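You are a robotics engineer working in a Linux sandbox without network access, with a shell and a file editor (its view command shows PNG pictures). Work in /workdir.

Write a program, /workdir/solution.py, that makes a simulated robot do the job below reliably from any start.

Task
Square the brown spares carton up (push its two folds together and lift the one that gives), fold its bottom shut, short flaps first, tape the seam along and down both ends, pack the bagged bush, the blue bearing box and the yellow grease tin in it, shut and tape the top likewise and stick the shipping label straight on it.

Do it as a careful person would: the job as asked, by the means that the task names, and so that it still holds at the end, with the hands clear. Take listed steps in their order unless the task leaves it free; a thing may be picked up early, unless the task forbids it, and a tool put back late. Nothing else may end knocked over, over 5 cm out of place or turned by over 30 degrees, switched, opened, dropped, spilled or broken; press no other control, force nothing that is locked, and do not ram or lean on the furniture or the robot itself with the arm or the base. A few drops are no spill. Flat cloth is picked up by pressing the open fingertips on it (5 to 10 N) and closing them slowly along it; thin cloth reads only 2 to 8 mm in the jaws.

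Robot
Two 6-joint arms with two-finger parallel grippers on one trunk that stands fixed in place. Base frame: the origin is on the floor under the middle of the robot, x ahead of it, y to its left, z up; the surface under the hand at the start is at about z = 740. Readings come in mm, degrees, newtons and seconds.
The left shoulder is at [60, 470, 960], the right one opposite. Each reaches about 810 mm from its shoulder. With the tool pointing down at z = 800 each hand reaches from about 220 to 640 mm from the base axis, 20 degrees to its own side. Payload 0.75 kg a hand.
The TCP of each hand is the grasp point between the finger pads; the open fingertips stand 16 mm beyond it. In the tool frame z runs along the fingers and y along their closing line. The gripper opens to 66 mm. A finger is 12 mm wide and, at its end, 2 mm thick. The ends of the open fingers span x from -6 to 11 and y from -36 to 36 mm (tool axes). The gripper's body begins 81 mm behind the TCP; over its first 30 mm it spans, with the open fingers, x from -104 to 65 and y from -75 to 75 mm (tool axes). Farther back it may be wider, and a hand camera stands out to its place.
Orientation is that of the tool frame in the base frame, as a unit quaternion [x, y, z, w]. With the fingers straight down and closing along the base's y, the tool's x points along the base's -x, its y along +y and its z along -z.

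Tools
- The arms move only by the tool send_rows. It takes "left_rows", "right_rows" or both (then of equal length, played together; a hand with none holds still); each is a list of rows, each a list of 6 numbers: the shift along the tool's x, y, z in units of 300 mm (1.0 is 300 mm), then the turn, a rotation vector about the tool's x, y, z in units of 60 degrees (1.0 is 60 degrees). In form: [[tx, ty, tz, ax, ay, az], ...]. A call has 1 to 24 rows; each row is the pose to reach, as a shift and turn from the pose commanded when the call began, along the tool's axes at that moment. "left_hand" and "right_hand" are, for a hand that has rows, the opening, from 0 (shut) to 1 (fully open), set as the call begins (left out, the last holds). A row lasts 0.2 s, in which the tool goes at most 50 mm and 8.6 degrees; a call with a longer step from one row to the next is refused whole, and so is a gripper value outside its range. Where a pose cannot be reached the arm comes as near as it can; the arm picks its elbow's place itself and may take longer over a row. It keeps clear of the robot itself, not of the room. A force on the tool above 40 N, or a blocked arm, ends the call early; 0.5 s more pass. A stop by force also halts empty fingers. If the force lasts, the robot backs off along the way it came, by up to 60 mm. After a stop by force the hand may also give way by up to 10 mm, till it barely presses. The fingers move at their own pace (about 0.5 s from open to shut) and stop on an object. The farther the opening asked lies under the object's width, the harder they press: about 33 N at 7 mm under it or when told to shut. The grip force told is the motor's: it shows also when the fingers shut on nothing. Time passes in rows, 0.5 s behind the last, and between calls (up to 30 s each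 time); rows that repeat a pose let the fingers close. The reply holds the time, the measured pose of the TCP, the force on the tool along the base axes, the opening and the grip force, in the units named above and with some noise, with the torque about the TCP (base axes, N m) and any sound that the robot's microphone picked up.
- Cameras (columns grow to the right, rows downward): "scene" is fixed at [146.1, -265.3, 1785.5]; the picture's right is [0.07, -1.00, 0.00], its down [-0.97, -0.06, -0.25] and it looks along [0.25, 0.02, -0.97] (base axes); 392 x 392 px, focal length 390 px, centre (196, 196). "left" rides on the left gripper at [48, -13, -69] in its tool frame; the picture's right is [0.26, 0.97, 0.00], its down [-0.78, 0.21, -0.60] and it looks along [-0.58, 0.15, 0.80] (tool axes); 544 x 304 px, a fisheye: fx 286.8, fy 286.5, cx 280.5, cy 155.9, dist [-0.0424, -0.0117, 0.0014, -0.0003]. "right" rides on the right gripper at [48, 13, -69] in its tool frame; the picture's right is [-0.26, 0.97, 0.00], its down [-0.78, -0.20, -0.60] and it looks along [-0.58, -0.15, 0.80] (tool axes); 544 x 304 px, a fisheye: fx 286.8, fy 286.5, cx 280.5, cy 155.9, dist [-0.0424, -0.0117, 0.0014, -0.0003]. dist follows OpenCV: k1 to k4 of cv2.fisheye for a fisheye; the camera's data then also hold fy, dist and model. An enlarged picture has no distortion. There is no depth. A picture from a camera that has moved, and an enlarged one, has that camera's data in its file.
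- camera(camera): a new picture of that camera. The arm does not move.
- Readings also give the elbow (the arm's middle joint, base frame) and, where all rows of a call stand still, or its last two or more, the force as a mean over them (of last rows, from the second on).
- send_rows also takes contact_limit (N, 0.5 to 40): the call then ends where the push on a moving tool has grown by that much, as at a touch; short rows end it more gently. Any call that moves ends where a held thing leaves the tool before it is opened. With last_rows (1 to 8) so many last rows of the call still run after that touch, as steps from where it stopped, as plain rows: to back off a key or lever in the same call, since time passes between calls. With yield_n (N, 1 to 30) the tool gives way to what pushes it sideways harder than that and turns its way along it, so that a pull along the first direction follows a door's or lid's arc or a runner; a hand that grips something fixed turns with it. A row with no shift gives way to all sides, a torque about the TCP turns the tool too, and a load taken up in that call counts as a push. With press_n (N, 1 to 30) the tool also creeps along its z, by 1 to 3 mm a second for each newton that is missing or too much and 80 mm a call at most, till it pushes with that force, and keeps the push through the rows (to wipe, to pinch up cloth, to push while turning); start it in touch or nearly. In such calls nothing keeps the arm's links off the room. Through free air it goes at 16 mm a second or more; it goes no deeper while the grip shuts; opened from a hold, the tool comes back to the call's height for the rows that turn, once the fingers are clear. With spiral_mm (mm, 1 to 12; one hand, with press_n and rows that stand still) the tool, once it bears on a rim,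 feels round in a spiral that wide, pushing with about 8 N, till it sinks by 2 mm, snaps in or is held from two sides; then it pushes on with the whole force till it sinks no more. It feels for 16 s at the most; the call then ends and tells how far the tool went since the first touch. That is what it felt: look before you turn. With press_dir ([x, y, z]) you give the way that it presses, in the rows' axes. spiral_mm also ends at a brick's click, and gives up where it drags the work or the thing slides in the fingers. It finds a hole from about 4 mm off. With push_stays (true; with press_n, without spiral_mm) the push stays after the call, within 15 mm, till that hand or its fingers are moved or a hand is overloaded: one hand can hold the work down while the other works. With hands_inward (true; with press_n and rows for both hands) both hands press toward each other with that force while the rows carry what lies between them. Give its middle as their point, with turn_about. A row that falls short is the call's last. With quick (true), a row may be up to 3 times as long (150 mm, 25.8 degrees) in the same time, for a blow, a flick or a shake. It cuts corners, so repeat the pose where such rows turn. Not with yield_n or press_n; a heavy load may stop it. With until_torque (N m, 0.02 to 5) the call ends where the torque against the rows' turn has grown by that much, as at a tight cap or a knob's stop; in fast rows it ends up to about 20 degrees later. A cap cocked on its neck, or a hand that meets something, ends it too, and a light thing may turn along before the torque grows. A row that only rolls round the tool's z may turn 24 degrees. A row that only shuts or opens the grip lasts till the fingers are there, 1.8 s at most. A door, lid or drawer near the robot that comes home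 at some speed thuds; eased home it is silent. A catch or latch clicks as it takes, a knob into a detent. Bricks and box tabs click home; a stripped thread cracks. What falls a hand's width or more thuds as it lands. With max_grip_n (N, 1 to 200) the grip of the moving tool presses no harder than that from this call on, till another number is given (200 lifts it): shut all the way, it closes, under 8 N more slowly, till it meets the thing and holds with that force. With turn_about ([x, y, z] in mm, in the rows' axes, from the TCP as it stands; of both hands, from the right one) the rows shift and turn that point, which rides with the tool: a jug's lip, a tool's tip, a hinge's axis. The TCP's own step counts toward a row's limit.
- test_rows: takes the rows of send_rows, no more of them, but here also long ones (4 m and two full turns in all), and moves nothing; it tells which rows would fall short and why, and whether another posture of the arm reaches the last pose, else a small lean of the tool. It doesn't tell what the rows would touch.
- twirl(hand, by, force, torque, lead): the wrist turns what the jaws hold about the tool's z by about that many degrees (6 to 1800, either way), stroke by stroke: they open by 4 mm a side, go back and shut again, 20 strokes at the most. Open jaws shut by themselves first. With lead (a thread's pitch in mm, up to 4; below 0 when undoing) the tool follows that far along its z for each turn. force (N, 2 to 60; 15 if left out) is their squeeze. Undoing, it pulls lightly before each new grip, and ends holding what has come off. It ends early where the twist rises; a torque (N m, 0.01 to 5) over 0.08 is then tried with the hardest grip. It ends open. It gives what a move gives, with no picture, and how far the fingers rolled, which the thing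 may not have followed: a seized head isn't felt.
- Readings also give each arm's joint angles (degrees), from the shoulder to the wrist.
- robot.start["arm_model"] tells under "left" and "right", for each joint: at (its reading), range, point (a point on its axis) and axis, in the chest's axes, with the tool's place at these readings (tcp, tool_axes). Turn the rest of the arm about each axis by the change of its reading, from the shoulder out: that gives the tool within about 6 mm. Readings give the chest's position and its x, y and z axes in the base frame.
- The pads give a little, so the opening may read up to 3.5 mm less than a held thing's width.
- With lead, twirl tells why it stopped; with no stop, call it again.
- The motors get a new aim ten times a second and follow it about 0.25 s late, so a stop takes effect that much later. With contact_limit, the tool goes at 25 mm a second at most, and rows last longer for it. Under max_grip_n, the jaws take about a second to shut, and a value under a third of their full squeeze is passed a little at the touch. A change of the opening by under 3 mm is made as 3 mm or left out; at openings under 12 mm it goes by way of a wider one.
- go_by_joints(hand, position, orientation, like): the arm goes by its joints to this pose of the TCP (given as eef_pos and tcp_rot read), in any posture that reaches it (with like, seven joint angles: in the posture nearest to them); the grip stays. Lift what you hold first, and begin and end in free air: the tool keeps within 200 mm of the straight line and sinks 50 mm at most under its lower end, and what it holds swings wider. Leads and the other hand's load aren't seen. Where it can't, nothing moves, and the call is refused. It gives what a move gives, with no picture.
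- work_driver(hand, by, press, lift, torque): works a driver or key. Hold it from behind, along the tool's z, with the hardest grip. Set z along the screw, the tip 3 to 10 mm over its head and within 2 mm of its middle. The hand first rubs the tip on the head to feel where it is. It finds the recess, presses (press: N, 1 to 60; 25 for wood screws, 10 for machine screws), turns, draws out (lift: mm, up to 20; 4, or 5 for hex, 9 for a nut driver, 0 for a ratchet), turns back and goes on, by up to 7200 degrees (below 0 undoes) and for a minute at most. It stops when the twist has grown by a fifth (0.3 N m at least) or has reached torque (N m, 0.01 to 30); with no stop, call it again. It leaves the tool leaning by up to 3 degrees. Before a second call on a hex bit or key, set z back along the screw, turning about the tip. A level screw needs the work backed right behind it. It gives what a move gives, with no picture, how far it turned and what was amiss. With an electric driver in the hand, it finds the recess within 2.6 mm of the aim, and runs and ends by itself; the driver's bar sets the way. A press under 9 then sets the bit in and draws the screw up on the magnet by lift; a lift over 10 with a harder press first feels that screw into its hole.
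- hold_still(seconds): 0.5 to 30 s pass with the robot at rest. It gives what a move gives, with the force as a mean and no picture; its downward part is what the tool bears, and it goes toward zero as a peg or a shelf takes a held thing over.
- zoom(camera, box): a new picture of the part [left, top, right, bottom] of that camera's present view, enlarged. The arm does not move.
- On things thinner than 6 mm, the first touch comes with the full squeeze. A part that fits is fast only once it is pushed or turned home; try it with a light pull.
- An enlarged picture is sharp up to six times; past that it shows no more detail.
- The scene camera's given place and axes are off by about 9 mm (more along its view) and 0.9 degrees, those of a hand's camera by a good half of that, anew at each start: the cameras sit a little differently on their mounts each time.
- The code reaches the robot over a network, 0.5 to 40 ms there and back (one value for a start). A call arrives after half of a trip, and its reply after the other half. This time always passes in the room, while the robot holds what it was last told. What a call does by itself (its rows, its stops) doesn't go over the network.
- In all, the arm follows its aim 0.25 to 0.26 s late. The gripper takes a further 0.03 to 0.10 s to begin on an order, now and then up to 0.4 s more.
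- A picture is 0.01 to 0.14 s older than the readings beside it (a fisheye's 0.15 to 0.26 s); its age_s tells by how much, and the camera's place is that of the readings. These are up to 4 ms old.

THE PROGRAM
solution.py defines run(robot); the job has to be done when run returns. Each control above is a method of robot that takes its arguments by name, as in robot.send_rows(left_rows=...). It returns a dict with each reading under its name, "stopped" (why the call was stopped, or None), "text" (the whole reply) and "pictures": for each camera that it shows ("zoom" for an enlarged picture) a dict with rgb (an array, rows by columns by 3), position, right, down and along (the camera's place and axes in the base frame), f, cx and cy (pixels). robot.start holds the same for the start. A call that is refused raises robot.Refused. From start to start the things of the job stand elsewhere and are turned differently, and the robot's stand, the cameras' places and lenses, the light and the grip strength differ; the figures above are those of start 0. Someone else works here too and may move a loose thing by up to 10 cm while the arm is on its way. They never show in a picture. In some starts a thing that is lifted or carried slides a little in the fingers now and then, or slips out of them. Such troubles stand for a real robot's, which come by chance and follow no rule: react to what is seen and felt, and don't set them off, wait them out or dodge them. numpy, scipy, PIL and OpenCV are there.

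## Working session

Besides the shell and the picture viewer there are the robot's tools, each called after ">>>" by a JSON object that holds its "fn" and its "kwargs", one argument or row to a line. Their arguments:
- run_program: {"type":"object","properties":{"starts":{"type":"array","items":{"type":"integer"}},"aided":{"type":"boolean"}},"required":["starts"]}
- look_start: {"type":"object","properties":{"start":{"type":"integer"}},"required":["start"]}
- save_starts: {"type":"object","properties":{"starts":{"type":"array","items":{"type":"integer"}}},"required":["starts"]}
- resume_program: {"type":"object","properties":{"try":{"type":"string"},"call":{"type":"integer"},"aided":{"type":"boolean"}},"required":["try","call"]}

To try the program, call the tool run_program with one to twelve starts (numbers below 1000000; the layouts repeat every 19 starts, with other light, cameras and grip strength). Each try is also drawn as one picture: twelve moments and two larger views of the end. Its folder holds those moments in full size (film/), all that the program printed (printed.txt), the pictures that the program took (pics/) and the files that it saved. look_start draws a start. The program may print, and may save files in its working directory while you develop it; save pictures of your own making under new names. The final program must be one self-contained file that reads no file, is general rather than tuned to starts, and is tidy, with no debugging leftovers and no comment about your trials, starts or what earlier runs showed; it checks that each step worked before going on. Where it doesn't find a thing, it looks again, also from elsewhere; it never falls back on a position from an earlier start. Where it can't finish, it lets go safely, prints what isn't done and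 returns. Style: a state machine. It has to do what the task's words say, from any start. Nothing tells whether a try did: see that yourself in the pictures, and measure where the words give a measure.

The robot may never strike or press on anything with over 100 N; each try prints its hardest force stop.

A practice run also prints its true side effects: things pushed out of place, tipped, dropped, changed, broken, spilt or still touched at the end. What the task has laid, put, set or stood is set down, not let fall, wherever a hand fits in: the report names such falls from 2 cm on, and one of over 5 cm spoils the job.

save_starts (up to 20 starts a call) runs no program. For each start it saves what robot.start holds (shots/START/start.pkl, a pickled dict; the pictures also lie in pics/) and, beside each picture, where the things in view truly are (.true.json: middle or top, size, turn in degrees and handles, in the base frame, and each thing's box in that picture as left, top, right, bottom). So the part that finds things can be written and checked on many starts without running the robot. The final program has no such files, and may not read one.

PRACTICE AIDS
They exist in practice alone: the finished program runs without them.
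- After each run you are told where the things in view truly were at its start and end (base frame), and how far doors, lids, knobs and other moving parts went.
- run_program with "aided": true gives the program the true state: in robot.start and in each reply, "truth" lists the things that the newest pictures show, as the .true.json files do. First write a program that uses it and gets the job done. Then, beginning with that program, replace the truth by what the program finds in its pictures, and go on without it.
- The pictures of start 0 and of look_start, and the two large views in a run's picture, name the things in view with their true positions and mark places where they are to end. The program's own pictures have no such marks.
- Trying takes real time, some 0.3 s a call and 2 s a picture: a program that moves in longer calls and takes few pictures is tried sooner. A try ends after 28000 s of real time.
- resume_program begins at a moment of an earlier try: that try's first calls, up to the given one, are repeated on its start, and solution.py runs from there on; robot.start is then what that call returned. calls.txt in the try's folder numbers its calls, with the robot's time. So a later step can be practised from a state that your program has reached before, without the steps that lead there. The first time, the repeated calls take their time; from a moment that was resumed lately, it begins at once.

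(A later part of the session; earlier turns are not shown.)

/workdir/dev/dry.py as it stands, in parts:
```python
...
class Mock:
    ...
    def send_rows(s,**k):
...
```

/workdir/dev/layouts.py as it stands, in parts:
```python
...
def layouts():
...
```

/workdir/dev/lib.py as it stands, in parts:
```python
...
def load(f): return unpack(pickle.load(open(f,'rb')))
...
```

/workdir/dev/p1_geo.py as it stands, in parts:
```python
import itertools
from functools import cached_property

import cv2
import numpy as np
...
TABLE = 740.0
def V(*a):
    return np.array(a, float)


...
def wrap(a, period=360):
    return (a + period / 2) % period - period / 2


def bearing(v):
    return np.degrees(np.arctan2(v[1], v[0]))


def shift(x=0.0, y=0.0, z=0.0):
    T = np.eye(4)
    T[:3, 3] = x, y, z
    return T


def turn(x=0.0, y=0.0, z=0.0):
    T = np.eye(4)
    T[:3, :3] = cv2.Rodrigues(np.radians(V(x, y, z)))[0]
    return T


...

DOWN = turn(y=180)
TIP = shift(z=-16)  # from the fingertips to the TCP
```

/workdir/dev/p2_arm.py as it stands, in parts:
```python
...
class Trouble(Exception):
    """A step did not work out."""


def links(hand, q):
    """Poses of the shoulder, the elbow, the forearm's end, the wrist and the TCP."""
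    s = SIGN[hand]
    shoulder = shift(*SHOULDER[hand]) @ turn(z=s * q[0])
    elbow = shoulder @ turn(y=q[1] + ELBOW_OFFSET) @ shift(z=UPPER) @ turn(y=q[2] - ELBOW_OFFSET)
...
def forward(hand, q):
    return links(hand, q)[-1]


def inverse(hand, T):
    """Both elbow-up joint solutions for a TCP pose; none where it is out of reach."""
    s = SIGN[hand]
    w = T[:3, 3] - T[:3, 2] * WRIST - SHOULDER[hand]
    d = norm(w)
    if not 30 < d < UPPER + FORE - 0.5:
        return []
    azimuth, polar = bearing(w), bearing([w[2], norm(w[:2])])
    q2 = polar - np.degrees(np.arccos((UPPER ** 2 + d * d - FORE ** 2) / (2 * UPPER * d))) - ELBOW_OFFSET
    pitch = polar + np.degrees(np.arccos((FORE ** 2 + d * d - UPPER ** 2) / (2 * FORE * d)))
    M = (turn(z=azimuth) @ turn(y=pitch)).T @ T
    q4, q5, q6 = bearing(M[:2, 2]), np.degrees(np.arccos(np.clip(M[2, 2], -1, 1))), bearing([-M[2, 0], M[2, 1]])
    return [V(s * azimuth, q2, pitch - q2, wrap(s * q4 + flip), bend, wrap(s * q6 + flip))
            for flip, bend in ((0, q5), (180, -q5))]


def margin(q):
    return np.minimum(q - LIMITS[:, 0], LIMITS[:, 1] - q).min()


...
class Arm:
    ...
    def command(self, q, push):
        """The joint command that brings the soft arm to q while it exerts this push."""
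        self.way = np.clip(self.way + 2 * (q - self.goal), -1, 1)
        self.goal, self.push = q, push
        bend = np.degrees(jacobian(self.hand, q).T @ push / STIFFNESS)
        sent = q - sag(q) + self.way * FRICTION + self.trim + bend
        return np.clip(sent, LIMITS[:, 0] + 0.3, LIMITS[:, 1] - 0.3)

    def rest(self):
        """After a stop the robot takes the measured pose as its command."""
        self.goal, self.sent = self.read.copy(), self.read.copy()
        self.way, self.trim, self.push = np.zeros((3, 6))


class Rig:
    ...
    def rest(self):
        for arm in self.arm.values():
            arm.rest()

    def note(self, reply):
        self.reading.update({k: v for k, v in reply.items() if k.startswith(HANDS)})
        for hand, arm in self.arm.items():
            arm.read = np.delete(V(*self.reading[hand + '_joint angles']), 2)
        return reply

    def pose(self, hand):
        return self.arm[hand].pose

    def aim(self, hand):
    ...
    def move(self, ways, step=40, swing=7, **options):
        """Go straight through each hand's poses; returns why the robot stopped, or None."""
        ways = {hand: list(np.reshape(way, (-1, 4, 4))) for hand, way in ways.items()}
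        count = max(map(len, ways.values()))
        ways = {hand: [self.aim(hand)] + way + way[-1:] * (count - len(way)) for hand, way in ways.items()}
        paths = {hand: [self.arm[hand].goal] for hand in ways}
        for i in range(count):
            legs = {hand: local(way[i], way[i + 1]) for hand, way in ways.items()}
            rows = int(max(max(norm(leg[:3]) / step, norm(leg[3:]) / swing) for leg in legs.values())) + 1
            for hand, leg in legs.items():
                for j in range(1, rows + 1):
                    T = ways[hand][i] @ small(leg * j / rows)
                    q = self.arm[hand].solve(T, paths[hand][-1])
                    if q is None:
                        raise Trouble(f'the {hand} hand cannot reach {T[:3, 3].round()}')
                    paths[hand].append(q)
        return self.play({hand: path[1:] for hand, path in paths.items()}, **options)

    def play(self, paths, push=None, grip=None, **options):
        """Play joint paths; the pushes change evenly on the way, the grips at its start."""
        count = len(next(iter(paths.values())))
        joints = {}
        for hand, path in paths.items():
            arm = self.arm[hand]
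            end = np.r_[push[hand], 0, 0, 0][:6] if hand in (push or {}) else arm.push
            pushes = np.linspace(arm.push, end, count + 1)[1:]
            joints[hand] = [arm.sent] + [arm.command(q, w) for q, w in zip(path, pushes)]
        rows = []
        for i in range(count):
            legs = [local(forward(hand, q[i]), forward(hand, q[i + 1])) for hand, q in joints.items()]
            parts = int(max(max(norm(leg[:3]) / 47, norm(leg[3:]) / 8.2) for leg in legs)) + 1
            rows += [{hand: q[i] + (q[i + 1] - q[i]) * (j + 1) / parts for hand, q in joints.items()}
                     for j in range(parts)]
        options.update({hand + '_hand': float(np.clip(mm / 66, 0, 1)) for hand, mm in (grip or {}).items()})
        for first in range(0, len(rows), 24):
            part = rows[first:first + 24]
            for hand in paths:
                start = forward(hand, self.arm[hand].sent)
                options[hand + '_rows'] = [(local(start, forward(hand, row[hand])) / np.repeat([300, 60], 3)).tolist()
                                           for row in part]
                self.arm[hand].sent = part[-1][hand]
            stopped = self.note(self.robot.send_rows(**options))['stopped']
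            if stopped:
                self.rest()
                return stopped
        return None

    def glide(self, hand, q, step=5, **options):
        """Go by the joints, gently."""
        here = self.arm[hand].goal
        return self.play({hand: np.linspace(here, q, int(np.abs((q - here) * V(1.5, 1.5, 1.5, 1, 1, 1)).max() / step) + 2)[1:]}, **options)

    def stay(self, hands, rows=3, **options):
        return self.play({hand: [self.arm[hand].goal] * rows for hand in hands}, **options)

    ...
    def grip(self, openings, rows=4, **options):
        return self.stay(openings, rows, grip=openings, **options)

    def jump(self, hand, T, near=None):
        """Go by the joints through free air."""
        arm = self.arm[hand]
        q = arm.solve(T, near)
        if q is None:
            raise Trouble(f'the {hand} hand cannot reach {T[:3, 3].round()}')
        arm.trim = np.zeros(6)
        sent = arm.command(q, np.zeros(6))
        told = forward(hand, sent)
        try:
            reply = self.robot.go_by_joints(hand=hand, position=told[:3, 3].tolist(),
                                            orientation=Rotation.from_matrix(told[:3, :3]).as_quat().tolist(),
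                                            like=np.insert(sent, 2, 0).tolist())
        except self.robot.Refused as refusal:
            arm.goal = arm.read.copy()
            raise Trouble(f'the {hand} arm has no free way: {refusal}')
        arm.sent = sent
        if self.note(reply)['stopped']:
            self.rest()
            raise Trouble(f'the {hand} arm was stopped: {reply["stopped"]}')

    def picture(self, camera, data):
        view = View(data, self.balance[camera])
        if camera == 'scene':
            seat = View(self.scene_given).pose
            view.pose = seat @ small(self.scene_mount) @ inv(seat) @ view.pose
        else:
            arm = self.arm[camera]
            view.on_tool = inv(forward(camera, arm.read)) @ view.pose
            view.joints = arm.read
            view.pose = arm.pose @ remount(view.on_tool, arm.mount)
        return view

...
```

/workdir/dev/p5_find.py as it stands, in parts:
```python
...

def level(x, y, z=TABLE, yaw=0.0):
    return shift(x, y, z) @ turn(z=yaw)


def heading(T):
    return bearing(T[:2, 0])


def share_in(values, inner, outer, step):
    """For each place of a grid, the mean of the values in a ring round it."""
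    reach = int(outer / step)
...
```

```bash
cd /workdir; for r in runs/034_* runs/040_* runs/050_*; do echo == $r; cut -c1-190 $r/log.txt; done
```

```text
== runs/034_start13
resumed 0.5
CHOSE left [-60.  15.  15.   1.] 24 [ 56.  36.  98. -33. -43. -38.]
CHOSE right [-60.  30.  30.  -1.] 44 [-28.  10. 141.  80.  77. -34.]
#41 squeeze l p [ 364 -109  868] e [ 2.2 -1.9  6.1] [-0.2 -0.8  0.1] F [-1 16  0] w 59.9 q [ 57  48  90 -28 -46 -44]
#41 squeeze r p [ 366 -390  860] e [-1.5 -1.2 -1.8] [-0.2  0.4 -0.3] F [  1 -14  -1] w 59.9 q [-23  26 143  89  74 -51]
#43 turned l p [316 -37 912] e [ 1.9 -3.   9. ] [-0.8 -1.  -0.1] F [-5 10  1] w 59.9 q [ 59  29 114 -23 -45  44]
#43 turned r p [ 427 -293  899] e [-0.3 -2.1 -2.5] [-0.2  0.3 -0.7] F [  1 -10  -2] w 59.9 q [  4  39  85  48 100  78]
   TRUTH t carton@[ 261 -209  904] y-64.0 t90 bbf=0 btf=0 bw=95 ftf=0 lbf=0 ltf=0 lw=85 rbf=0 rtf=-0 rw=85
   WALLS right wall=[ 395. -288.  897.] left wall=[289. -68. 912.] back wall=[ 423. -147.  904.]
   want [ 290.4  -63.7  896.8  389.6 -286.3  896.8]
   TRUTH a carton@[ 260 -211  876] y-64.0 t90 bbf=0 btf=0 bw=94 fbf=0 lbf=0 ltf=0 lw=86 rbf=0 rtf=-0 rw=86
CHECKPOINT stood call 48 t 66.5
CHOSE left [40.  1.] 20 [69. 13. 83. -5. 42.  7.]
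CHOSE right [15. -1.] 18 [16.  5. 86. 14. 91. 81.]
#55 shorts l p [ 312 -121  951] e [-1.6  0.4  6.1] [-0.2 -0.1 -0.2] F [-1  2  4] w 30.0 q [68 35 68 -5 35  6]
#55 shorts r p [ 370 -238  942] e [ 1.4 -4.8 -1.5] [-0.2  0.1 -0.4] F [2 0 5] w 30.2 q [ 29   9 104  15  67  88]
   TRUTH b carton@[ 267 -214  876] y-62.0 t90 bbf=-2 bw=92 fbf=-2 ftf=0 lbf=40 ltf=0 lw=88 rbf=44 rtf=-0 rw=88
CHECKPOINT half call 58 t 80.5
CHOSE right [1.] 20 [61. 22. 67. -1. 90. 33.]
#61 down r p [298 -89 922] e [-5.   0.8 -2.3] [-0.4 -0.   0.7] F [1 2 5] w 65.8 q [58 22 87 -1 71 30]
#62 pinch r p [299 -86 911] e [-0.3 -3.2 -2.3] [-0.5  0.1 -0. ] F [-2 -1  6] w 47.9 q [58 23 87 -1 70 31]
#63 pinch r p [298 -79 911] e [ 1.6 -1.8 -1.1] [-0.3 -0.2 -0.6] F [ 0 -2  3] w 28.8 q [59 24 86 -1 70 32]
#64 pinch r p [293 -71 911] e [ 0.9 -1.4 -1.1] [-0.3 -0.2 -0. ] F [-1 -4  0] w 6.7 q [60 25 84 -1 70 32]
   TRUTH c carton@[ 273 -211  876] y-60.0 t90 bbf=-0 btf=1 bw=92 fbf=-1 ftf=0 lbf=108 ltf=-0 lw=88 rbf=43 rw=88
CHOSE right [1.] 17 [28.  9. 87. -1. 84. -1.]
#69 down r p [ 400 -256  922] e [ 0.5 -3.8 -2.7] [-0.5  0.2 -0.3] F [ 2 -2  5] w 65.5 q [ 32  13 100  -1  66   4]
#70 pinch r p [ 402 -258  912] e [-1.5  0.6 -1.4] [-0.3  0.5  0.1] F [1 1 5] w 48.4 q [ 32  14 100  -1  65   3]
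  STOP #71 stopped in row 2 (right hand): the held thing left the tool; the commanded pose is now the measured one
#71 pinch r p [ 404 -259  911] e [0. 0. 0.] [ 0.  0. -0.] F [-1 -1  3] w 31.6 q [ 32  14 100  -1  65   2]
#72 pinch r p [ 412 -272  915] e [0.9 0.5 3.1] [ 0.2 -0.4  0.2] F [ 3  1 -1] w 7.3 q [ 29  14 101  -1  64   0]
   TRUTH d carton@[ 277 -220  876] y-59.0 t90 bbf=1 btf=1 bw=92 fbf=-1 ftf=0 lbf=90 lw=88 rbf=90 rtf=-0 rw=88
CHECKPOINT shorts call 74 t 102.7
CHOSE left [56.  1.] 28 [ 81.  40.  46. -26.  41.  32.]
CHOSE right [50.  1.] 34 [ 21.  36.  49.  49. 100. -92.]
#81 longs l p [ 331 -175  944] e [-0.6  1.8 -1.3] [0.3 0.1 0.2] F [ 0 -1  8] w 0.0 q [ 70  43  62 -27  19  31]
#81 longs r p [ 375 -177  946] e [ 0.3 -0.1 -0.7] [-0.2 -0.1  0.1] F [ 2  0 12] w 0.0 q [  22   21   98   50   77 -117]
Traceback (most recent call last):
  File "solution.py", line 958, in run
    try: main(*begin(robot))
         ~~~~^^^^^^^^^^^^^^^
  File "solution.py", line 997, in main
    fold_long_flaps(g,S,187.6,B); pic(g,'e')
    ~~~~~~~~~~~~~~~^^^^^^^^^^^^^
  File "solution.py", line 889, in fold_long_flaps
    rig.move({'left': ways['left'][5:2:-1] + [hold(-50, 40, 95), hold(-14, 80, 80)]}, step=25, push={'left': NO_PUSH})
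    ~~~~~~~~^^^^^^^^^^^^^^^^^^^^^^^^^^^^^^^^^^^^^^^^^^^^^^^^^^^^^^^^^^^^^^^^^^^^^^^^^^^^^^^^^^^^^^^^^^^^^^^^^^^^^^^^^^
  File "solution.py", line 233, in move
    raise Trouble(f'the {hand} hand cannot reach {T[:3, 3].round()}')
<run_path>.Trouble: the left hand cannot reach [ 287. -163. 1041.]

== runs/040_start13
resumed 0.5
CHOSE (array([48.,  1.]), 29, array([56., 35., 49.,  3., 46., -5.])) (array([55.,  1.]), 23, array([  22.,  -10.,  116.,   53.,   87., -107.])) room 12
#81 longs l p [ 360 -149  946] e [-1.   0.6 -1.3] [ 0.5  0.1 -0.2] F [0 0 8] w 0.0 q [ 66  43  58 -10  29  12]
#81 longs r p [ 317 -155  945] e [ 1.4  0.5 -1. ] [-0.  -0.3 -0.2] F [-2 -1 12] w 0.0 q [  27   16  110   58   72 -121]
#85 hold l p [307 -93 945] e [ 2.4  3.4 -1.9] [ 0.5 -0.   0.2] F [ 0 -1 12] w 66.1 q [ 69  28  85 -22  19  26]
#85 hold r p [ 297 -221 1027] e [-1.4  2.9  0.8] [-0.5 -0.3  0. ] F [2 1 0] w 0.0 q [  19    1  112   52   85 -115]
   TRUTH e carton@[ 279 -219  876] y-59.0 t90 bbf=90 btf=0 bw=92 fbf=90 ftf=1 lbf=90 ltf=-0 lw=88 rbf=90 rw=88
[ 355. -177.  740.] 31.20619138782348
CHECKPOINT longs call 86 t 120.8
GUN [97, 999] [-36. -10. 139.  46.  33.  99.] [ 10. -18. 110.  24.  35. -36.]
#92 lift r p [ 367 -589  963] e [ 0.2 -0.5  1.4] [ 0.2 -0.4  0.2] F [ 1  0 -6] w 21.8 q [-36 -16 134  37  42 110]
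   TRUTH k1 carton@[ 279 -219  876] y-59.0 t90 bbf=90 btf=0 bw=92 fbf=90 ftf=1 lbf=90 ltf=-0 lw=88 rbf=90 red tape gun@[ 402 -569  968] y10.0 t8
  STOP #95 stopped in row 6 (right hand): the held thing left the tool; the commanded pose is now the measured one
#95 lift r p [ 467 -347 1149] e [0. 0. 0.] [ 0. -0.  0.] F [0 1 0] w 0.0 q [ 10 -18 109  24  35 -37]
# 96 [-186.   25.    5.] roller [   4.9 -189.6   36.5] F [-1.6  0.4 -0.2] T [-0.1 -0.1  0.1] w 0.0 L [  1.  96. 209.] [0. 0. 5.]
   TRUTH as carton@[ 278 -216  876] y-58.0 t90 bbf=86 btf=0 bw=92 fbf=86 ftf=1 lbf=90 ltf=0 lw=88 rbf=90 rw=88
CHECKPOINT gun call 99 t 141.3
[]
# 100 [-160.  -55.    5.] roller [  10.8 -168.   -40.4] F [-0.2  0.2  2.2] T [0.  0.8 0.4] w 0.0 L [  1.  96. 209.] [-0.  1.  6.]
# 101 [-137.  -55.    5.] roller [  10.1 -143.3  -36.7] F [ 2.  -1.6  0.7] T [-0.1  0.2  0. ] w 0.0 L [  1.  96. 211.] [0. 1. 5.]
# 102 [-135.7  -55.     5. ] roller [  11.  -132.1  -36.1] F [ 2.4 -0.1  1. ] T [-0.4 -0.3 -0.5] w 0.0 L [  1.  96. 211.] [-1. -1.  6.]
# 103 [-135.7   -3.     5. ] roller [   8.2 -129.6   14.6] F [ 0.2  0.3 -1.5] T [-0.  -0.4  0. ] w 0.0 L [  2.  96. 211.] [-0. -0.  5.]
# 104 [-123.7   12.     8. ] roller [   7.3 -123.9   29.5] F [ 0.4 -0.1 -1.8] T [-0.1 -1.3  0.2] w 0.0 L [  2.  95. 211.] [ 1. -0.  5.]
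   TRUTH bs carton@[ 278 -216  876] y-58.0 t90 bbf=83 btf=0 bw=92 fbf=84 ftf=1 lbf=90 ltf=0 lw=88 rbf=90 rw=88
# 108 [-110.   12.   10.] roller [   5.6 -115.    28. ] F [ 1.9 -1.4  0.7] T [-0.1 -1.1  0.2] w 0.0 L [  2.  95. 212.] [-1. -0.  5.]
# 109 [10. 12. 15.] roller [-0.2  7.8 11. ] F [-0.7 -2.4 -0.5] T [ 0.8 -0.2  0.6] w 0.0 L [  2.  95. 213.] [-1. -0.  5.]
   TRUTH cs carton@[ 278 -216  876] y-58.0 t90 bbf=82 btf=0 bw=92 fbf=83 ftf=1 lbf=90 ltf=0 lw=88 rbf=90 rw=88
CHECKPOINT mid call 112 t 154.6
== runs/050_start13
resumed 0.3
# 105 [-160.  -60.    5.] [0. 0.] roller [   1.  -161.1  -57.9] w 21.8 L [  1.  98. 205.]
# 106 [-141.  -60.    5.] [0. 0.] roller [   0.7 -143.   -57.4] w 21.8 L [  1.  98. 205.]
free -0.19653512588651886
# 107 [-135.7  -60.     5. ] [5. 0.] roller [   3.1 -131.6  -55.7] w 21.8 L [  1.  97. 206.]
      felt 3.4
# 108 [-135.7  -60.     5. ] [7.2 0. ] roller [   2.3 -127.   -56.5] w 22.1 L [  1.  97. 206.]
      felt 4.6
# 109 [-135.7  -60.     5. ] [7.9 0. ] roller [   2.1 -123.7  -56.5] w 22.4 L [  1.  97. 206.]
      felt 4.0
# 110 [-135.7  -60.     5. ] [9.4 0. ] roller [   1.9 -117.9  -56.5] w 23.0 L [  1.  97. 206.]
      felt 4.6
# 111 [-135.7  -40.     5. ] [10.1  0. ] roller [   1.7 -115.2  -38.2] w 23.0 L [  0.  97. 206.]
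      felt 4.3
# 112 [-135.7  -40.     5. ] [11.2  0. ] roller [   2.1 -113.   -37.9] w 23.2 L [  0.  97. 206.]
      felt 5.0
# 113 [-135.7  -20.     5. ] [11.4  0. ] roller [   2.8 -107.6  -17. ] w 23.2 L [  0.  97. 207.]
      felt 5.2
# 114 [-135.7   -5.     5. ] [11.4  0. ] roller [   2.2 -106.1   -1.9] w 23.2 L [  0.  97. 207.]
      felt 4.0
# 115 [-135.7   -5.     5. ] [12.9  0. ] roller [   3.  -103.5    0.9] w 23.5 L [  0.  98. 207.]
      felt 5.7
   INHAND scene mid [ 2.   8.4 -4.4] handle [ 4.5 -3.9 -1.1] roller~ [-1.7 26.8 -9.4] w 23.5 27.6 q [ 23. -19. 117.  13.  27. -16.]
# 118 [-135.7    3.     5. ] [8.6 0. ] roller [   1.7 -103.9    4.9] w 23.5 L [  0.  98. 207.]
# 119 [-82.8  19.   10. ] [0. 0.] roller [  0.6 -83.3  24.8] w 21.8 L [  0.  98. 205.]
# 120 [-82.8  14.   10. ] [ 0. -8.] roller [ -1.8 -82.1  12.9] w 21.8 L [  0.  98. 205.]
# 121 [10.  12.9 18. ] [ 0. -8.] roller [-0.4  5.2 11.6] w 21.8 L [  0.  98. 206.]
# 126 [105.   12.9  50. ] [ 0. -7.] roller [ -0.3 103.1   9.9] w 21.8 L [ 66.  96. 204.]
# 127 [155.2  12.9  57. ] [ 0. -6.] roller [ -3.3 161.2  -1.5] w 21.8 L [ 66.  96. 204.]
# 128 [174.2 -14.   62. ] [0. 0.] roller [ -0.2 174.2 -13.1] w 21.8 L [ 66.  96. 204.]
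free -0.6717847445518976
# 129 [167.9 -14.   62. ] [-5.  0.] roller [  3.3 153.3 -11.5] w 21.8 L [ 66.  96. 204.]
      felt -0.4
# 130 [167.9 -14.   62. ] [-7.5  0. ] roller [  3.4 145.   -8.4] w 21.8 L [ 66.  96. 204.]
      felt -0.7
# 131 [167.9 -14.   62. ] [-10.   0.] roller [  3.9 143.7  -8. ] w 21.8 L [ 66.  96. 204.]
      felt 0.7
# 132 [167.9 -14.   62. ] [-12.5   0. ] roller [  3.8 142.9  -6.9] w 21.8 L [ 66.  96. 204.]
      felt 4.2
# 133 [167.9 -30.   62. ] [-13.7   0. ] roller [  3.4 140.7 -16.5] w 22.1 L [ 66.  96. 204.]
      felt 3.4
# 134 [167.9 -30.   62. ] [-15.   0.] roller [  3.6 139.  -14.8] w 22.4 L [ 66.  96. 204.]
      felt 4.5
# 135 [167.9 -30.   62. ] [-15.   0.] roller [  3.5 138.8 -15.3] w 22.1 L [ 66.  96. 204.]
      felt 4.5
# 136 [167.9 -30.   62. ] [-15.   0.] roller [  3.5 138.8 -15.3] w 22.1 L [ 66.  96. 204.]
      felt 4.7
# 137 [167.9 -45.   62. ] [-15.   0.] roller [  4.1 138.3 -30.9] w 22.4 L [ 66.  96. 204.]
      felt 4.3
# 138 [167.9 -45.   62. ] [-15.   0.] roller [  4.1 138.2 -31.6] w 22.4 L [ 66.  96. 204.]
      felt 3.9
# 139 [167.9 -45.   62. ] [-15.   0.] roller [  4.1 138.4 -31.8] w 22.4 L [ 66.  96. 204.]
      felt 4.4
# 140 [167.9 -45.   62. ] [-15.   0.] roller [  4.1 138.4 -31.8] w 22.4 L [ 66.  96. 204.]
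      felt 4.5
# 141 [167.9 -60.   62. ] [-15.   0.] roller [  3.1 137.5 -43.4] w 22.4 L [ 66.  96. 204.]
      felt 4.5
# 142 [167.9 -60.   62. ] [-15.   0.] roller [  3.1 137.5 -43.4] w 22.4 L [ 66.  96. 204.]
      felt 4.4
# 143 [167.9 -60.   62. ] [-15.   0.] roller [  3.1 137.5 -43.4] w 22.4 L [ 66.  96. 204.]
      felt 3.9
# 144 [167.9 -60.   62. ] [-15.   0.] roller [  3.3 137.4 -44.5] w 22.4 L [ 66.  96. 204.]
      felt 4.3
   INHAND scene mid [ 6.6  1.9 -4.9] handle [ 6.2  6.3 -3.9] roller~ [ 7.3 -4.8 -6.3] w 22.4 28.3 q [ 93.  52.  51. -75.  92.  32.]
CHECKPOINT wall call 146 t 208.1
# 148 [174.2 -55.   22. ] [-3.  0.] roller [  3.5 158.8 -52.4] w 22.4 L [ 66.  96. 204.]
# 149 [175. -55.  55.] [0. 0.] roller [  0.3 174.9 -54.9] w 22.4 L [ 66.  96. 204.]
   TRUTH as carton@[ 278 -218  876] y-59.0 t90 bbf=90 btf=0 bw=92 fbf=90 ftf=1 lbf=90 ltf=-0 lw=88 rbf=90 red tape gun@[228  43 998] y-57.0 t92
# 152 [165. -20.  45.] [0. 0.] roller [  0.2 165.6 -20.9] w 22.4 L [ 66.  96. 204.]
   TRUTH bs carton@[ 278 -218  876] y-59.0 t90 bbf=90 btf=0 bw=92 fbf=90 ftf=1 lbf=90 ltf=-0 lw=88 rbf=90 red tape gun@[ 244   18 1043] y-56.0 t92
# 155 [165.  10.  40.] [0. 0.] roller [ -1.1 163.7   7.8] w 22.4 L [ 66.  96. 205.]
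   TRUTH cs carton@[ 278 -218  876] y-59.0 t90 bbf=90 btf=0 bw=92 fbf=90 ftf=1 lbf=90 ltf=-0 lw=88 rbf=90 red tape gun@[ 250    6 1077] y-56.0 t92
# 158 [165.  50.  30.] [0. 0.] roller [ -0.8 165.   45.1] w 22.4 L [ 66.  96. 204.]
   TRUTH ds carton@[ 278 -218  876] y-59.0 t90 bbf=90 btf=0 bw=92 fbf=90 ftf=1 lbf=90 ltf=-0 lw=88 rbf=90 red tape gun@[ 263  -14 1121] y-56.0 t91
   INHAND scene mid [ 8.5 -2.2 -5.9] handle [ 9.5 -2.5  6. ] roller~ [  7.   -1.8 -23.8] w 21.8 27.9 q [-35.  14. 144.  99.  23.  40.]
#166 down r p [ 367 -588  760] e [-1.3  1.1  1.5] [ 0.2 -0.1  0.2] F [-3  1  9] w 21.8 q [-36  22 144 115  26  22]
   TRUTH back carton@[ 278 -218  876] y-59.0 t90 bbf=90 btf=0 bw=92 fbf=90 lbf=90 ltf=-0 lw=88 rbf=90 rw=88 red tape gun@[ 405 -566  769] y10.0 t0
CHOSE right [210.  40.] 8 [   7.   -9.  116.    9.   58. -101.]
CHOSE left [30.  0.] 3 [68. 15. 86.  4. 65.  0.]
   TRUTH top carton@[ 278 -218  876] y-59.0 t90 red tape gun@[ 405 -566  769] y10.0 t0
CHECKPOINT taped call 180 t 265.5
```

```bash
cd /workdir; ls runs/002_start0 runs/003_start7 runs/050_start13 runs/053_start13; cat runs/053_start13/printed.txt | head -40; cut -c1-190 runs/051_start13/log.txt; cut -c1-190 runs/053_start13/log.txt
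```

```text
runs/002_start0:
calls.txt
feeder.png
feederl.png
film
film.png
gun.png
gunr.png
items.png
leaf.png
leaf1.png
leaf2.png
leafr.png
pics
printed.txt
solution.py

runs/003_start7:
calls.txt
film
film.png
pics
printed.txt
sc.png
solution.py
v1.png
v2.png
v3.png
v4.png
v5.png
v6.png
v7.png
z1.png
z2.png
z3.png
z4.png
z5.png
z6.png

runs/050_start13:
al.pkl
al.png
as.pkl
as.png
back.pkl
back.png
bl.pkl
bl.png
bs.pkl
bs.png
calls.txt
ck_taped.pkl
ck_wall.pkl
cl.pkl
cl.png
cs.pkl
cs.png
dl.pkl
dl.png
ds.pkl
ds.png
film
film.png
log.txt
pics
printed.txt
r0.pkl
r0.png
r1.pkl
r1.png
r2.pkl
r2.png
solution.py
top.pkl
top.png
v.pkl
v.png
w.pkl
w.png

runs/053_start13:
ar.pkl
ar.png
as.pkl
as.png
br.pkl
br.png
bs.pkl
bs.png
calls.txt
cr.pkl
cr.png
cs.pkl
cs.png
dr.pkl
dr.png
ds.pkl
ds.png
er.pkl
er.png
es.pkl
es.png
film
film.png
fr.pkl
fr.png
fs.pkl
fs.png
gr.pkl
gr.png
gs.pkl
gs.png
hr.pkl
hr.png
hs.pkl
hs.png
log.txt
pics
printed.txt
solution.py
resumed 0.4
   TRUTH a carton@[ 278 -218  876] y-59.0 t90 red tape gun@[ 405 -566  769] y10.0 t0
no truth
CHOSE left [ 22. -15.   1.] 16 [ 63.  21. 116. -29. -30.  20.]
CHOSE right [-15.  25. -30.  -1.] 91 [  -2.   32.   94.   54.   94. -149.]
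#186 squeeze l p [284 -60 856] e [-3.1 -3.8  4.1] [-0.1 -0.3 -0.5] F [-9 15  2] w 0.0 q [ 63  34 110 -24 -36  14]
#186 squeeze r p [ 425 -299  855] e [-0.2 -1.7 -1.4] [-0.2  0.5 -0.9] F [ 11 -12  -2] w 60.2 q [   0   39   98   56   86 -157]
#189 turned l p [304 -56 857] e [11.9  3.1  7.3] [-0.6 -0.2  1.1] F [-6 17  3] w 0.0 q [ 61  35 109 -25 -36  15]
#189 turned r p [ 413 -314  855] e [ 2.  -0.9  5. ] [ 1.   0.2 -1. ] F [  4 -11   9] w 59.6 q [ -2  33 108  58  78  21]
   TRUTH t carton@[ 443 -147  868] y-67.0 t116 bbf=90 bw=92 fbf=90 ftf=1 lbf=90 ltf=-0 lw=88 rbf=90 rtf=-0 rw=88
   WALLS left wall=[324. -68. 833.] right wall=[ 420. -292.  825.] back wall=[ 301. -212.  790.]
   want [ 296.6  -75.5  814.5  403.4 -294.5  814.5]
   TRUTH b carton@[ 436 -148  792] y-65.0 t90 red tape gun@[ 405 -566  769] y10.0 t0
no truth
   WALLS
[ 350. -185.  740.] 25.999999999999996
CHECKPOINT flipped call 196 t 295.2
CARRY right yellow grease tin 74 [ 62.  43.  66.  22.  65. -82.] [ 45.  17.  77.  -9. 105. 159.]
#203 at r p [261  48 767] e [ 0.5 -1.2  0.4] [-0.3 -0.1 -0.1] F [0 0 1] w 65.8 q [ 62  51  69  24  55 -86]
#205 up r p [262  49 853] e [ 0.9 -0.9 -4. ] [-0.9  0.2  0.1] F [ 0  0 -3] w 46.5 q [ 62  44  66  22  66 -81]
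#209 near r p [ 340 -226  798] e [-2.3 -0.9  0.5] [0.1 0.5 0.1] F [1 2 1] w 46.5 q [ 45  33  98  -9  69 164]
#210 down r p [ 340 -226  773] e [-2.  -1.2  2.6] [-0.1  0.3 -0.2] F [-4  0 11] w 46.5 q [ 45  36  98  -9  66 164]
   TRUTH p_yelr carton@[ 436 -148  792] y-65.0 t90 bbf=90 btf=-1 bw=92 fbf=90 ftf=1 lbf=90 ltf=-0 lw=88 rbf=90 rtf=-0 rw=88
   TRUTH c_yel carton@[ 436 -148  792] y-65.0 t90 red tape gun@[ 405 -566  769] y10.0 t0
no truth
   [('blue', array([126.1, 409.1,  11. ]), 0), ('yell', array([-26.5, -36. ,  21. ]), 7), ('bagg', array([149.5, 263.1,  20. ]), 0)] [ 350. -185.  740.] 25.999999999999996
CARRY right blue bearing box 999
CARRY left blue bearing box 28 [ 47.   8. 123.  -0.  47. -23.] [61. 37. 81. -0. 60. 61.]
#222 at l p [284 236 763] e [-0.6  1.2 -0.7] [ 0.3 -0.1  0.4] F [0 0 1] w 65.5 q [ 47  22 126  -1  30 -22]
#224 up l p [286 236 853] e [ 1.   1.1 -0.3] [ 0.2 -0.1  0.3] F [ 0  0 -3] w 51.2 q [ 47   8 123  -1  47 -22]
#227 near l p [304  41 790] e [0.5 1.  1.4] [ 0.  -0.1  0.1] F [0 0 0] w 51.2 q [61 40 82 -1 55 61]
#228 down l p [303  40 763] e [ 0.5 -0.1  2.1] [-0.  -0.2 -0. ] F [0 0 0] w 51.2 q [61 43 82 -1 52 61]
   TRUTH p_blul carton@[ 436 -148  792] y-65.0 t90 bbf=90 btf=-1 bw=92 fbf=90 ftf=1 lbf=90 ltf=-0 lw=88 rbf=90 rw=88
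   TRUTH r_blu carton@[ 436 -148  792] y-65.0 t90 red tape gun@[ 405 -566  769] y10.0 t0
{'name': 'blue bearing box', 'centre': [304.0, 39.0, 751.0], 'size': [52.0, 52.0, 22.0], 'yaw': -90.0, 'tilt': 0, 'foot_top_z': [740.0, 762.0]}
CARRY right blue bearing box 81 [ 72.  44.  64. -24.  65.  81.] [  39.   11.   86.   20.   88. -107.]
#241 at r p [302  39 765] e [-1.5 -0.   1.5] [-0.2  0.   0.1] F [0 0 1] w 65.5 q [ 72  52  67 -26  56  86]
#243 up r p [301  39 849] e [-2.9 -0.5 -4.6] [-0.5  0.2  0.3] F [ 0  1 -2] w 51.2 q [ 72  44  65 -24  65  81]
#247 near r p [ 316 -165  796] e [-0.9  1.6  1. ] [ 0.1  0.1 -0.6] F [0 1 8] w 51.5 q [  40   30  105   26   54 -123]
#248 down r p [ 320 -167  773] e [ 3.9 -0.6  5.7] [ 0.5 -0.2 -0.9] F [ 0 -1 13] w 51.5 q [  39   33  105   27   51 -125]
   TRUTH p_blur carton@[ 436 -148  792] y-65.0 t90 bbf=90 btf=-1 bw=92 fbf=90 ftf=1 lbf=90 ltf=-0 lw=88 rbf=90 rtf=-0 rw=88
   TRUTH c_blu carton@[ 436 -148  792] y-65.0 t90 red tape gun@[ 405 -566  769] y10.0 t0
no truth
   [('blue', array([-13.6,  22.2,  17. ]), 5), ('yell', array([-26.9, -36.9,  22. ]), 4), ('bagg', array([149.5, 263.1,  20. ]), 0)] [ 350. -185.  740.] 25.999999999999996
CARRY right bagged bush 999
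CARRY left bagged bush 23 [ 50.  22. 101.  -2.  40.   6.] [63. 29. 95. -7. 39. 22.]
#259 at l p [370 118 769] e [-0.2  2.4 -0.8] [ 0.4  0.3 -0.2] F [-1  0  1] w 66.1 q [ 50  33 104  -3  27   6]
#261 up l p [370 118 856] e [-0.6  2.3 -4.4] [ 0.5  0.3 -0.1] F [ 0  1 -4] w 41.2 q [ 50  22 101  -2  40   5]
#264 near l p [301  38 793] e [-0.7 -0.4 -2.1] [0.3 0.  0. ] F [ 0  0 -1] w 41.2 q [63 34 96 -8 34 24]
#265 down l p [301  39 769] e [-0.8  0.2  1.2] [ 0.2 -0.1 -0.1] F [0 1 3] w 41.2 q [63 36 97 -9 31 24]
   TRUTH p_bagl carton@[ 436 -148  792] y-65.0 t90 bbf=90 btf=-1 bw=92 fbf=90 ftf=1 lbf=90 ltf=-0 lw=88 rbf=90 red tape gun@[ 405 -566  769] y10.0 t0
   TRUTH r_bag carton@[ 436 -148  792] y-65.0 t90 red tape gun@[ 405 -566  769] y10.0 t0
{'name': 'bagged bush', 'centre': [302.0, 41.0, 760.0], 'size': [42.0, 42.0, 40.0], 'yaw': 138.0, 'tilt': 0, 'foot_top_z': [740.0, 780.0]}
CARRY right bagged bush 91 [ 72.  43.  65. -23.  64.  77.] [ 52.   9.  88. -22.  74.  70.]
#278 at r p [304  40 771] e [ 0.1 -1.4  0.5] [-0.5 -0.2 -0.2] F [ 0 -1  1] w 66.1 q [ 72  52  67 -26  55  83]
#280 up r p [301  38 856] e [-3.  -2.7 -4.6] [-0.8  0.4  0.4] F [ 0  0 -4] w 40.9 q [ 72  43  65 -23  64  77]
#284 near r p [ 383 -174  806] e [ 1.5 -0.7  4.5] [ 0.   0.1 -0.3] F [2 0 4] w 41.2 q [ 52  27 108 -32  40  90]
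#285 down r p [ 394 -169  799] e [12.8  4.1 24.8] [ 2.3 -2.7 -1.1] F [-1 -5 27] w 40.9 q [ 51  28 108 -37  36  95]
   TRUTH p_bagr carton@[ 436 -148  792] y-65.0 t90 bbf=90 btf=-1 bw=92 fbf=90 ftf=-0 lbf=90 ltf=-0 lw=88 rbf=90 rtf=-0 rw=88
   TRUTH c_bag carton@[ 436 -148  792] y-65.0 t90 red tape gun@[ 405 -566  769] y10.0 t0
no truth
   [('blue', array([-13.2,  23.1,  17. ]), 5), ('yell', array([-26.9, -36.9,  22. ]), 5), ('bagg', array([45.7, -4.5, 32. ]), 36)] [ 350. -185.  740.] 25.999999999999996
CHECKPOINT packed call 290 t 423.7
resumed 0.4
CHOSE right [15.  1.] 19 [21. 19. 70. 14. 93. 81.]
   TRUTH as carton@[ 278 -218  876] y-59.0 t90 bbf=90 btf=0 bw=92 fbf=90 lbf=90 ltf=-0 lw=88 rbf=90 rtf=-0 rw=88
   LABEL [12.3  4.  65.7] -148.0 39 [964.0, 1030.0]
   TRUTH bs carton@[ 278 -218  876] y-59.0 t90 bbf=90 btf=0 bw=92 fbf=90 ftf=1 lbf=90 ltf=-0 lw=88 rbf=90 rw=88
   LABEL [11.4  4.5 37.7] -148.0 39 [935.0, 1002.0]
#216 laid l p [ 365 -109  952] e [-1.9 -0.5  1.4] [-0.8  0.9  0.1] F [0 0 0] w 0.0 q [64 32 85 77 -6 16]
   TRUTH cs carton@[ 278 -218  876] y-59.0 t90 bbf=90 btf=0 bw=92 fbf=90 ftf=1 lbf=90 ltf=-0 lw=88 rbf=90 rw=88
   LABEL [3.2 2.5 9.7] -148.0 10 [929.0, 954.0]
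#221 press l p [ 365 -109  950] e [-2.1 -0.2 -0.4] [-0.6  0.9  0. ] F [ 2 -2  0] w 0.0 q [64 32 85 76 -6 17]
#221 press r p [ 416 -194  946] e [ 0.7 -0.1 -1.7] [ 0.  -0.1 -0.1] F [ 2  1 13] w 49.8 q [31 20 86 15 74 86]
   TRUTH ds carton@[ 278 -218  876] y-59.0 t90 bbf=90 btf=-0 bw=92 fbf=90 ftf=1 lbf=90 ltf=-0 lw=88 rbf=90 rw=88
   LABEL [2.3 3.  8.7] -148.0 7 [929.0, 951.0]
   TRUTH es carton@[ 278 -218  876] y-59.0 t90 bbf=90 btf=-0 bw=92 fbf=90 ftf=1 lbf=90 ltf=-0 lw=88 rbf=90 rw=88
   LABEL [0.9 2.7 3.7] -148.0 9 [929.0, 942.0]
#230 out l p [349 -82 953] e [-1.2 -1.4 -2.5] [-0.3  1.1  0.3] F [ 2 -3 -2] w 14.0 q [64 27 94 49 -8 44]
#230 out r p [ 404 -174  945] e [ 1.  -1.6 -2.2] [ 0.1 -0.1 -0.2] F [ 2  0 14] w 49.8 q [34 20 86 15 73 89]
   TRUTH fs carton@[ 278 -218  876] y-59.0 t90 bbf=90 btf=-0 bw=92 fbf=90 ftf=1 lbf=90 ltf=-0 lw=88 rbf=90 rw=88
   LABEL [0.9 2.7 0.7] -148.0 8 [929.0, 936.0]
   TRUTH gs carton@[ 278 -218  876] y-59.0 t90 bbf=90 btf=-0 bw=92 fbf=90 ftf=1 lbf=90 ltf=-0 lw=88 rbf=90 rw=88
   LABEL [ 0.9  2.7 -1.3] -148.0 5 [929.0, 932.0]
   TRUTH hs carton@[ 275 -229  876] y-60.0 t90 bbf=90 btf=-1 bw=92 fbf=90 ftf=1 lbf=90 ltf=-0 lw=88 rbf=90 rw=88
   LABEL [10.1 -5.3 -2.3] -149.0 0 [929.0, 930.0]
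```

```bash
cd /workdir; python3 - <<'E'
import cv2,numpy as np
ims=[cv2.imread(f'runs/002_start0/{n}.png') for n in ('leaf','leaf1','leaf2','gun')]
ims=[cv2.resize(i,(int(i.shape[1]*520/i.shape[0]),520)) for i in ims]
w=max(ims[0].shape[1]+ims[1].shape[1],ims[2].shape[1]+ims[3].shape[1])
rows=[np.hstack(ims[:2]),np.hstack(ims[2:])]
rows=[np.pad(r,((0,0),(0,w-r.shape[1]),(0,0))) for r in rows]
cv2.imwrite('tmp/a.png',np.vstack(rows))
E
```

```text
(no output)
```

View /workdir/tmp/a.png

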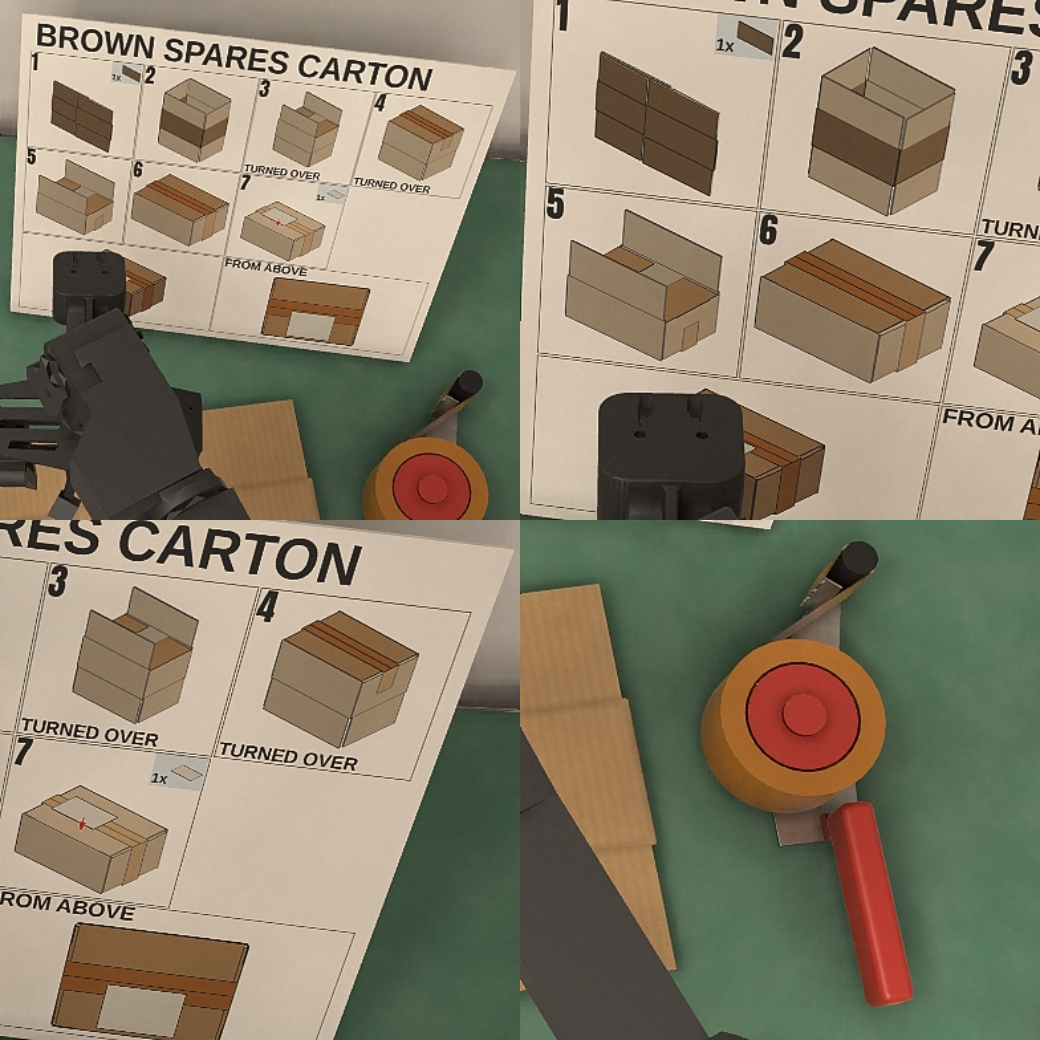

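```bash
cd /workdir; cp -r dev old/dev_2; python3 - <<'E'
import re
def sub(f,a,b,n=1):
    s=open(f).read(); assert s.count(a)>=1,(f,a); open(f,'w').write(s.replace(a,b) if n==0 else s.replace(a,b,n))
f='dev/p1_geo.py'
sub(f,"import itertools\n","import itertools\nfrom collections import Counter\nfrom contextlib import suppress\n")
sub(f,"DOWN = turn(y=180)\nTIP = shift(z=-16)  # from the fingertips to the TCP\n",'''def level(x, y, z=TABLE, yaw=0.0):
    return shift(x, y, z) @ turn(z=yaw)


def heading(T):
    return bearing(T[:2, 0])


DOWN = turn(y=180)
''')
f='dev/p2_arm.py'
sub(f,'''    """A step did not work out."""
''','''    """A step did not work out."""


def expect(condition, trouble):
    if not condition:
        raise Trouble(trouble)
''')
sub(f,'''def margin(q):''','''def twin(q):
    """The other posture of the wrist that gives the same pose."""
    return V(*q[:3], wrap(q[3] + 180), -q[4], wrap(q[5] + 180))


def margin(q):''')
sub(f,'''    return [V(s * azimuth, q2, pitch - q2, wrap(s * q4 + flip), bend, wrap(s * q6 + flip))
            for flip, bend in ((0, q5), (180, -q5))]
''','''    q = V(s * azimuth, q2, pitch - q2, s * q4, q5, s * q6)
    return [q, twin(q)]
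''')
sub(f,'''            arm.read = np.delete(V(*self.reading[hand + '_joint angles']), 2)
''','''            arm.read = np.delete(V(*self.reading[hand + '_joint angles']), 2)
            if arm.sent is not None and abs(wrap(arm.read[3] - arm.sent[3])) > 90:
                arm.goal, arm.sent = twin(arm.goal), twin(arm.sent)
''')
sub(f,'''    def pose(self, hand):
        return self.arm[hand].pose
''','''    def order(self, control, **arguments):
        try:
            stopped = self.note(getattr(self.robot, control)(**arguments))['stopped']
        except self.robot.Refused as refusal:
            raise Trouble(f'the robot refused a move: {refusal}')
        if stopped:
            self.rest()
            raise Trouble(stopped)

    def pose(self, hand):
        return self.arm[hand].pose
''')
sub(f,'''"""Go straight through each hand's poses; returns why the robot stopped, or None."""''','''"""Go straight through each hand's poses."""''')
sub(f,'''                    if q is None:
                        raise Trouble(f'the {hand} hand cannot reach {T[:3, 3].round()}')
                    paths[hand].append(q)
        return self.play(''','''                    expect(q is not None, f'the {hand} hand cannot reach {T[:3, 3].round()}')
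                    paths[hand].append(q)
        self.play(''')
sub(f,'''                self.arm[hand].sent = part[-1][hand]
            stopped = self.note(self.robot.send_rows(**options))['stopped']
            if stopped:
                self.rest()
                return stopped
        return None

    def glide(self, hand, q, step=5, **options):
        """Go by the joints, gently."""
        here = self.arm[hand].goal
        return self.play({hand: np.linspace(here, q, int(np.abs((q - here) * V(1.5, 1.5, 1.5, 1, 1, 1)).max() / step) + 2)[1:]}, **options)
''','''                self.arm[hand].sent = part[-1][hand]
            self.order('send_rows', **options)
''')
sub(f,"        return self.play({hand: [self.arm","        self.play({hand: [self.arm")
sub(f,"        return self.stay(openings","        self.stay(openings")
s=open(f).read(); a=s.index("    def jump("); b=s.index("    def picture(")
s=s[:a]+'''    def jump(self, hand, q):
        """Go to these joint readings through free air."""
        arm = self.arm[hand]
        arm.trim = np.zeros(6)
        arm.sent = arm.command(q, np.zeros(6))
        told = forward(hand, arm.sent)
        self.order('go_by_joints', hand=hand, position=told[:3, 3].tolist(), like=np.insert(arm.sent, 2, 0).tolist(),
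                   orientation=Rotation.from_matrix(told[:3, :3]).as_quat().tolist())

'''+s[b:]
open(f,'w').write(s)
f='dev/p5_find.py'
sub(f,'''def level(x, y, z=TABLE, yaw=0.0):
    return shift(x, y, z) @ turn(z=yaw)


def heading(T):
    return bearing(T[:2, 0])


''','')
E
grep -n "Refused" -r dev/p*.py; python3 - <<'E'
import pickle,numpy as np
L=pickle.load(open('/workdir/dev/layouts.pkl','rb'))
for s in range(19):
    T=L[s]; print(s,*[f"{n.split()[-1][:4]}{[int(v) for v in T[n]['centre'][:2]]}{T[n]['yaw']:.0f}" if n in T else '-' for n in ('brown spares carton','label feeder','red tape gun','carton leaflet','blue bearing box','yellow grease tin','bagged bush')])
E
```

```text
dev/p2_arm.py:146:        except self.robot.Refused as refusal:
0 cart[386, -213]-79 feed[540, 18]-75 - leaf[740, -391]-95 box[350, 136]-157 tin[474, 160]13 bush[295, 28]-78
1 cart[407, -162]-111 feed[444, 45]-91 gun[434, -643]8 leaf[727, -214]-86 box[232, -16]-180 tin[282, 89]-171 bush[269, 177]1
2 cart[354, -200]-99 feed[480, 8]-93 gun[351, -630]-7 leaf[643, -319]-91 box[318, 8]-166 tin[414, 170]-103 bush[319, 103]-63
3 cart[420, -95]-90 feed[576, 130]-90 - - box[441, 125]-31 tin[447, 219]13 bush[327, 292]-130
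4 cart[344, -136]-80 feed[505, 113]-104 gun[452, -519]20 - box[393, 317]-76 tin[508, 260]-148 bush[350, 161]-141
5 cart[420, -195]-90 feed[576, 30]-90 - - box[450, 46]78 tin[334, 78]122 bush[473, 161]-51
6 cart[370, -195]-90 feed[526, 30]-90 - - box[260, 67]-171 tin[333, 157]83 bush[402, 0]-69
7 cart[420, -145]-90 feed[576, 80]-90 gun[449, -566]10 - box[333, 129]61 tin[444, 146]51 bush[479, 24]2
8 cart[355, -274]-77 feed[512, 1]-97 gun[445, -677]24 leaf[711, -316]-89 box[396, -95]105 tin[284, 150]-85 bush[329, 3]-66
9 cart[329, -169]-85 feed[525, 42]-77 gun[348, -599]13 leaf[691, -328]-96 box[235, 46]-34 tin[375, 186]-47 bush[343, 62]-67
10 cart[470, -245]-90 feed[626, -20]-90 gun[499, -666]10 leaf[859, -350]-90 box[551, 107]-136 tin[454, 125]-27 bush[431, 41]-36
11 cart[453, -194]-89 feed[612, 18]-71 gun[489, -577]-6 - box[306, 42]-150 tin[328, 162]-43 bush[462, 65]175
12 cart[278, -240]-89 feed[403, 31]-74 gun[341, -632]31 leaf[620, -392]-91 box[240, 118]-20 tin[332, 224]155 bush[275, 37]-65
13 cart[370, -145]-90 feed[526, 80]-90 - - box[284, 238]-159 tin[261, 49]-103 bush[369, 117]138
14 cart[402, -238]-99 feed[565, 8]-103 gun[463, -631]19 leaf[787, -298]-92 box[340, -8]168 tin[468, 214]127 bush[594, -177]57
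15 cart[320, -45]-90 feed[476, 180]-90 - - box[373, 262]-104 tin[337, 143]-172 bush[311, 337]94
16 cart[390, -258]-87 feed[615, -60]-99 gun[460, -621]30 - box[437, 65]22 tin[299, -51]149 bush[390, -87]17
17 cart[406, -205]-81 - gun[435, -604]3 leaf[759, -300]-90 box[303, 199]-69 tin[389, 65]44 bush[307, -25]156
18 cart[380, -111]-80 feed[558, 122]-120 - leaf[723, -277]-101 box[273, 157]-152 tin[394, 191]133 bush[367, 85]-115
```

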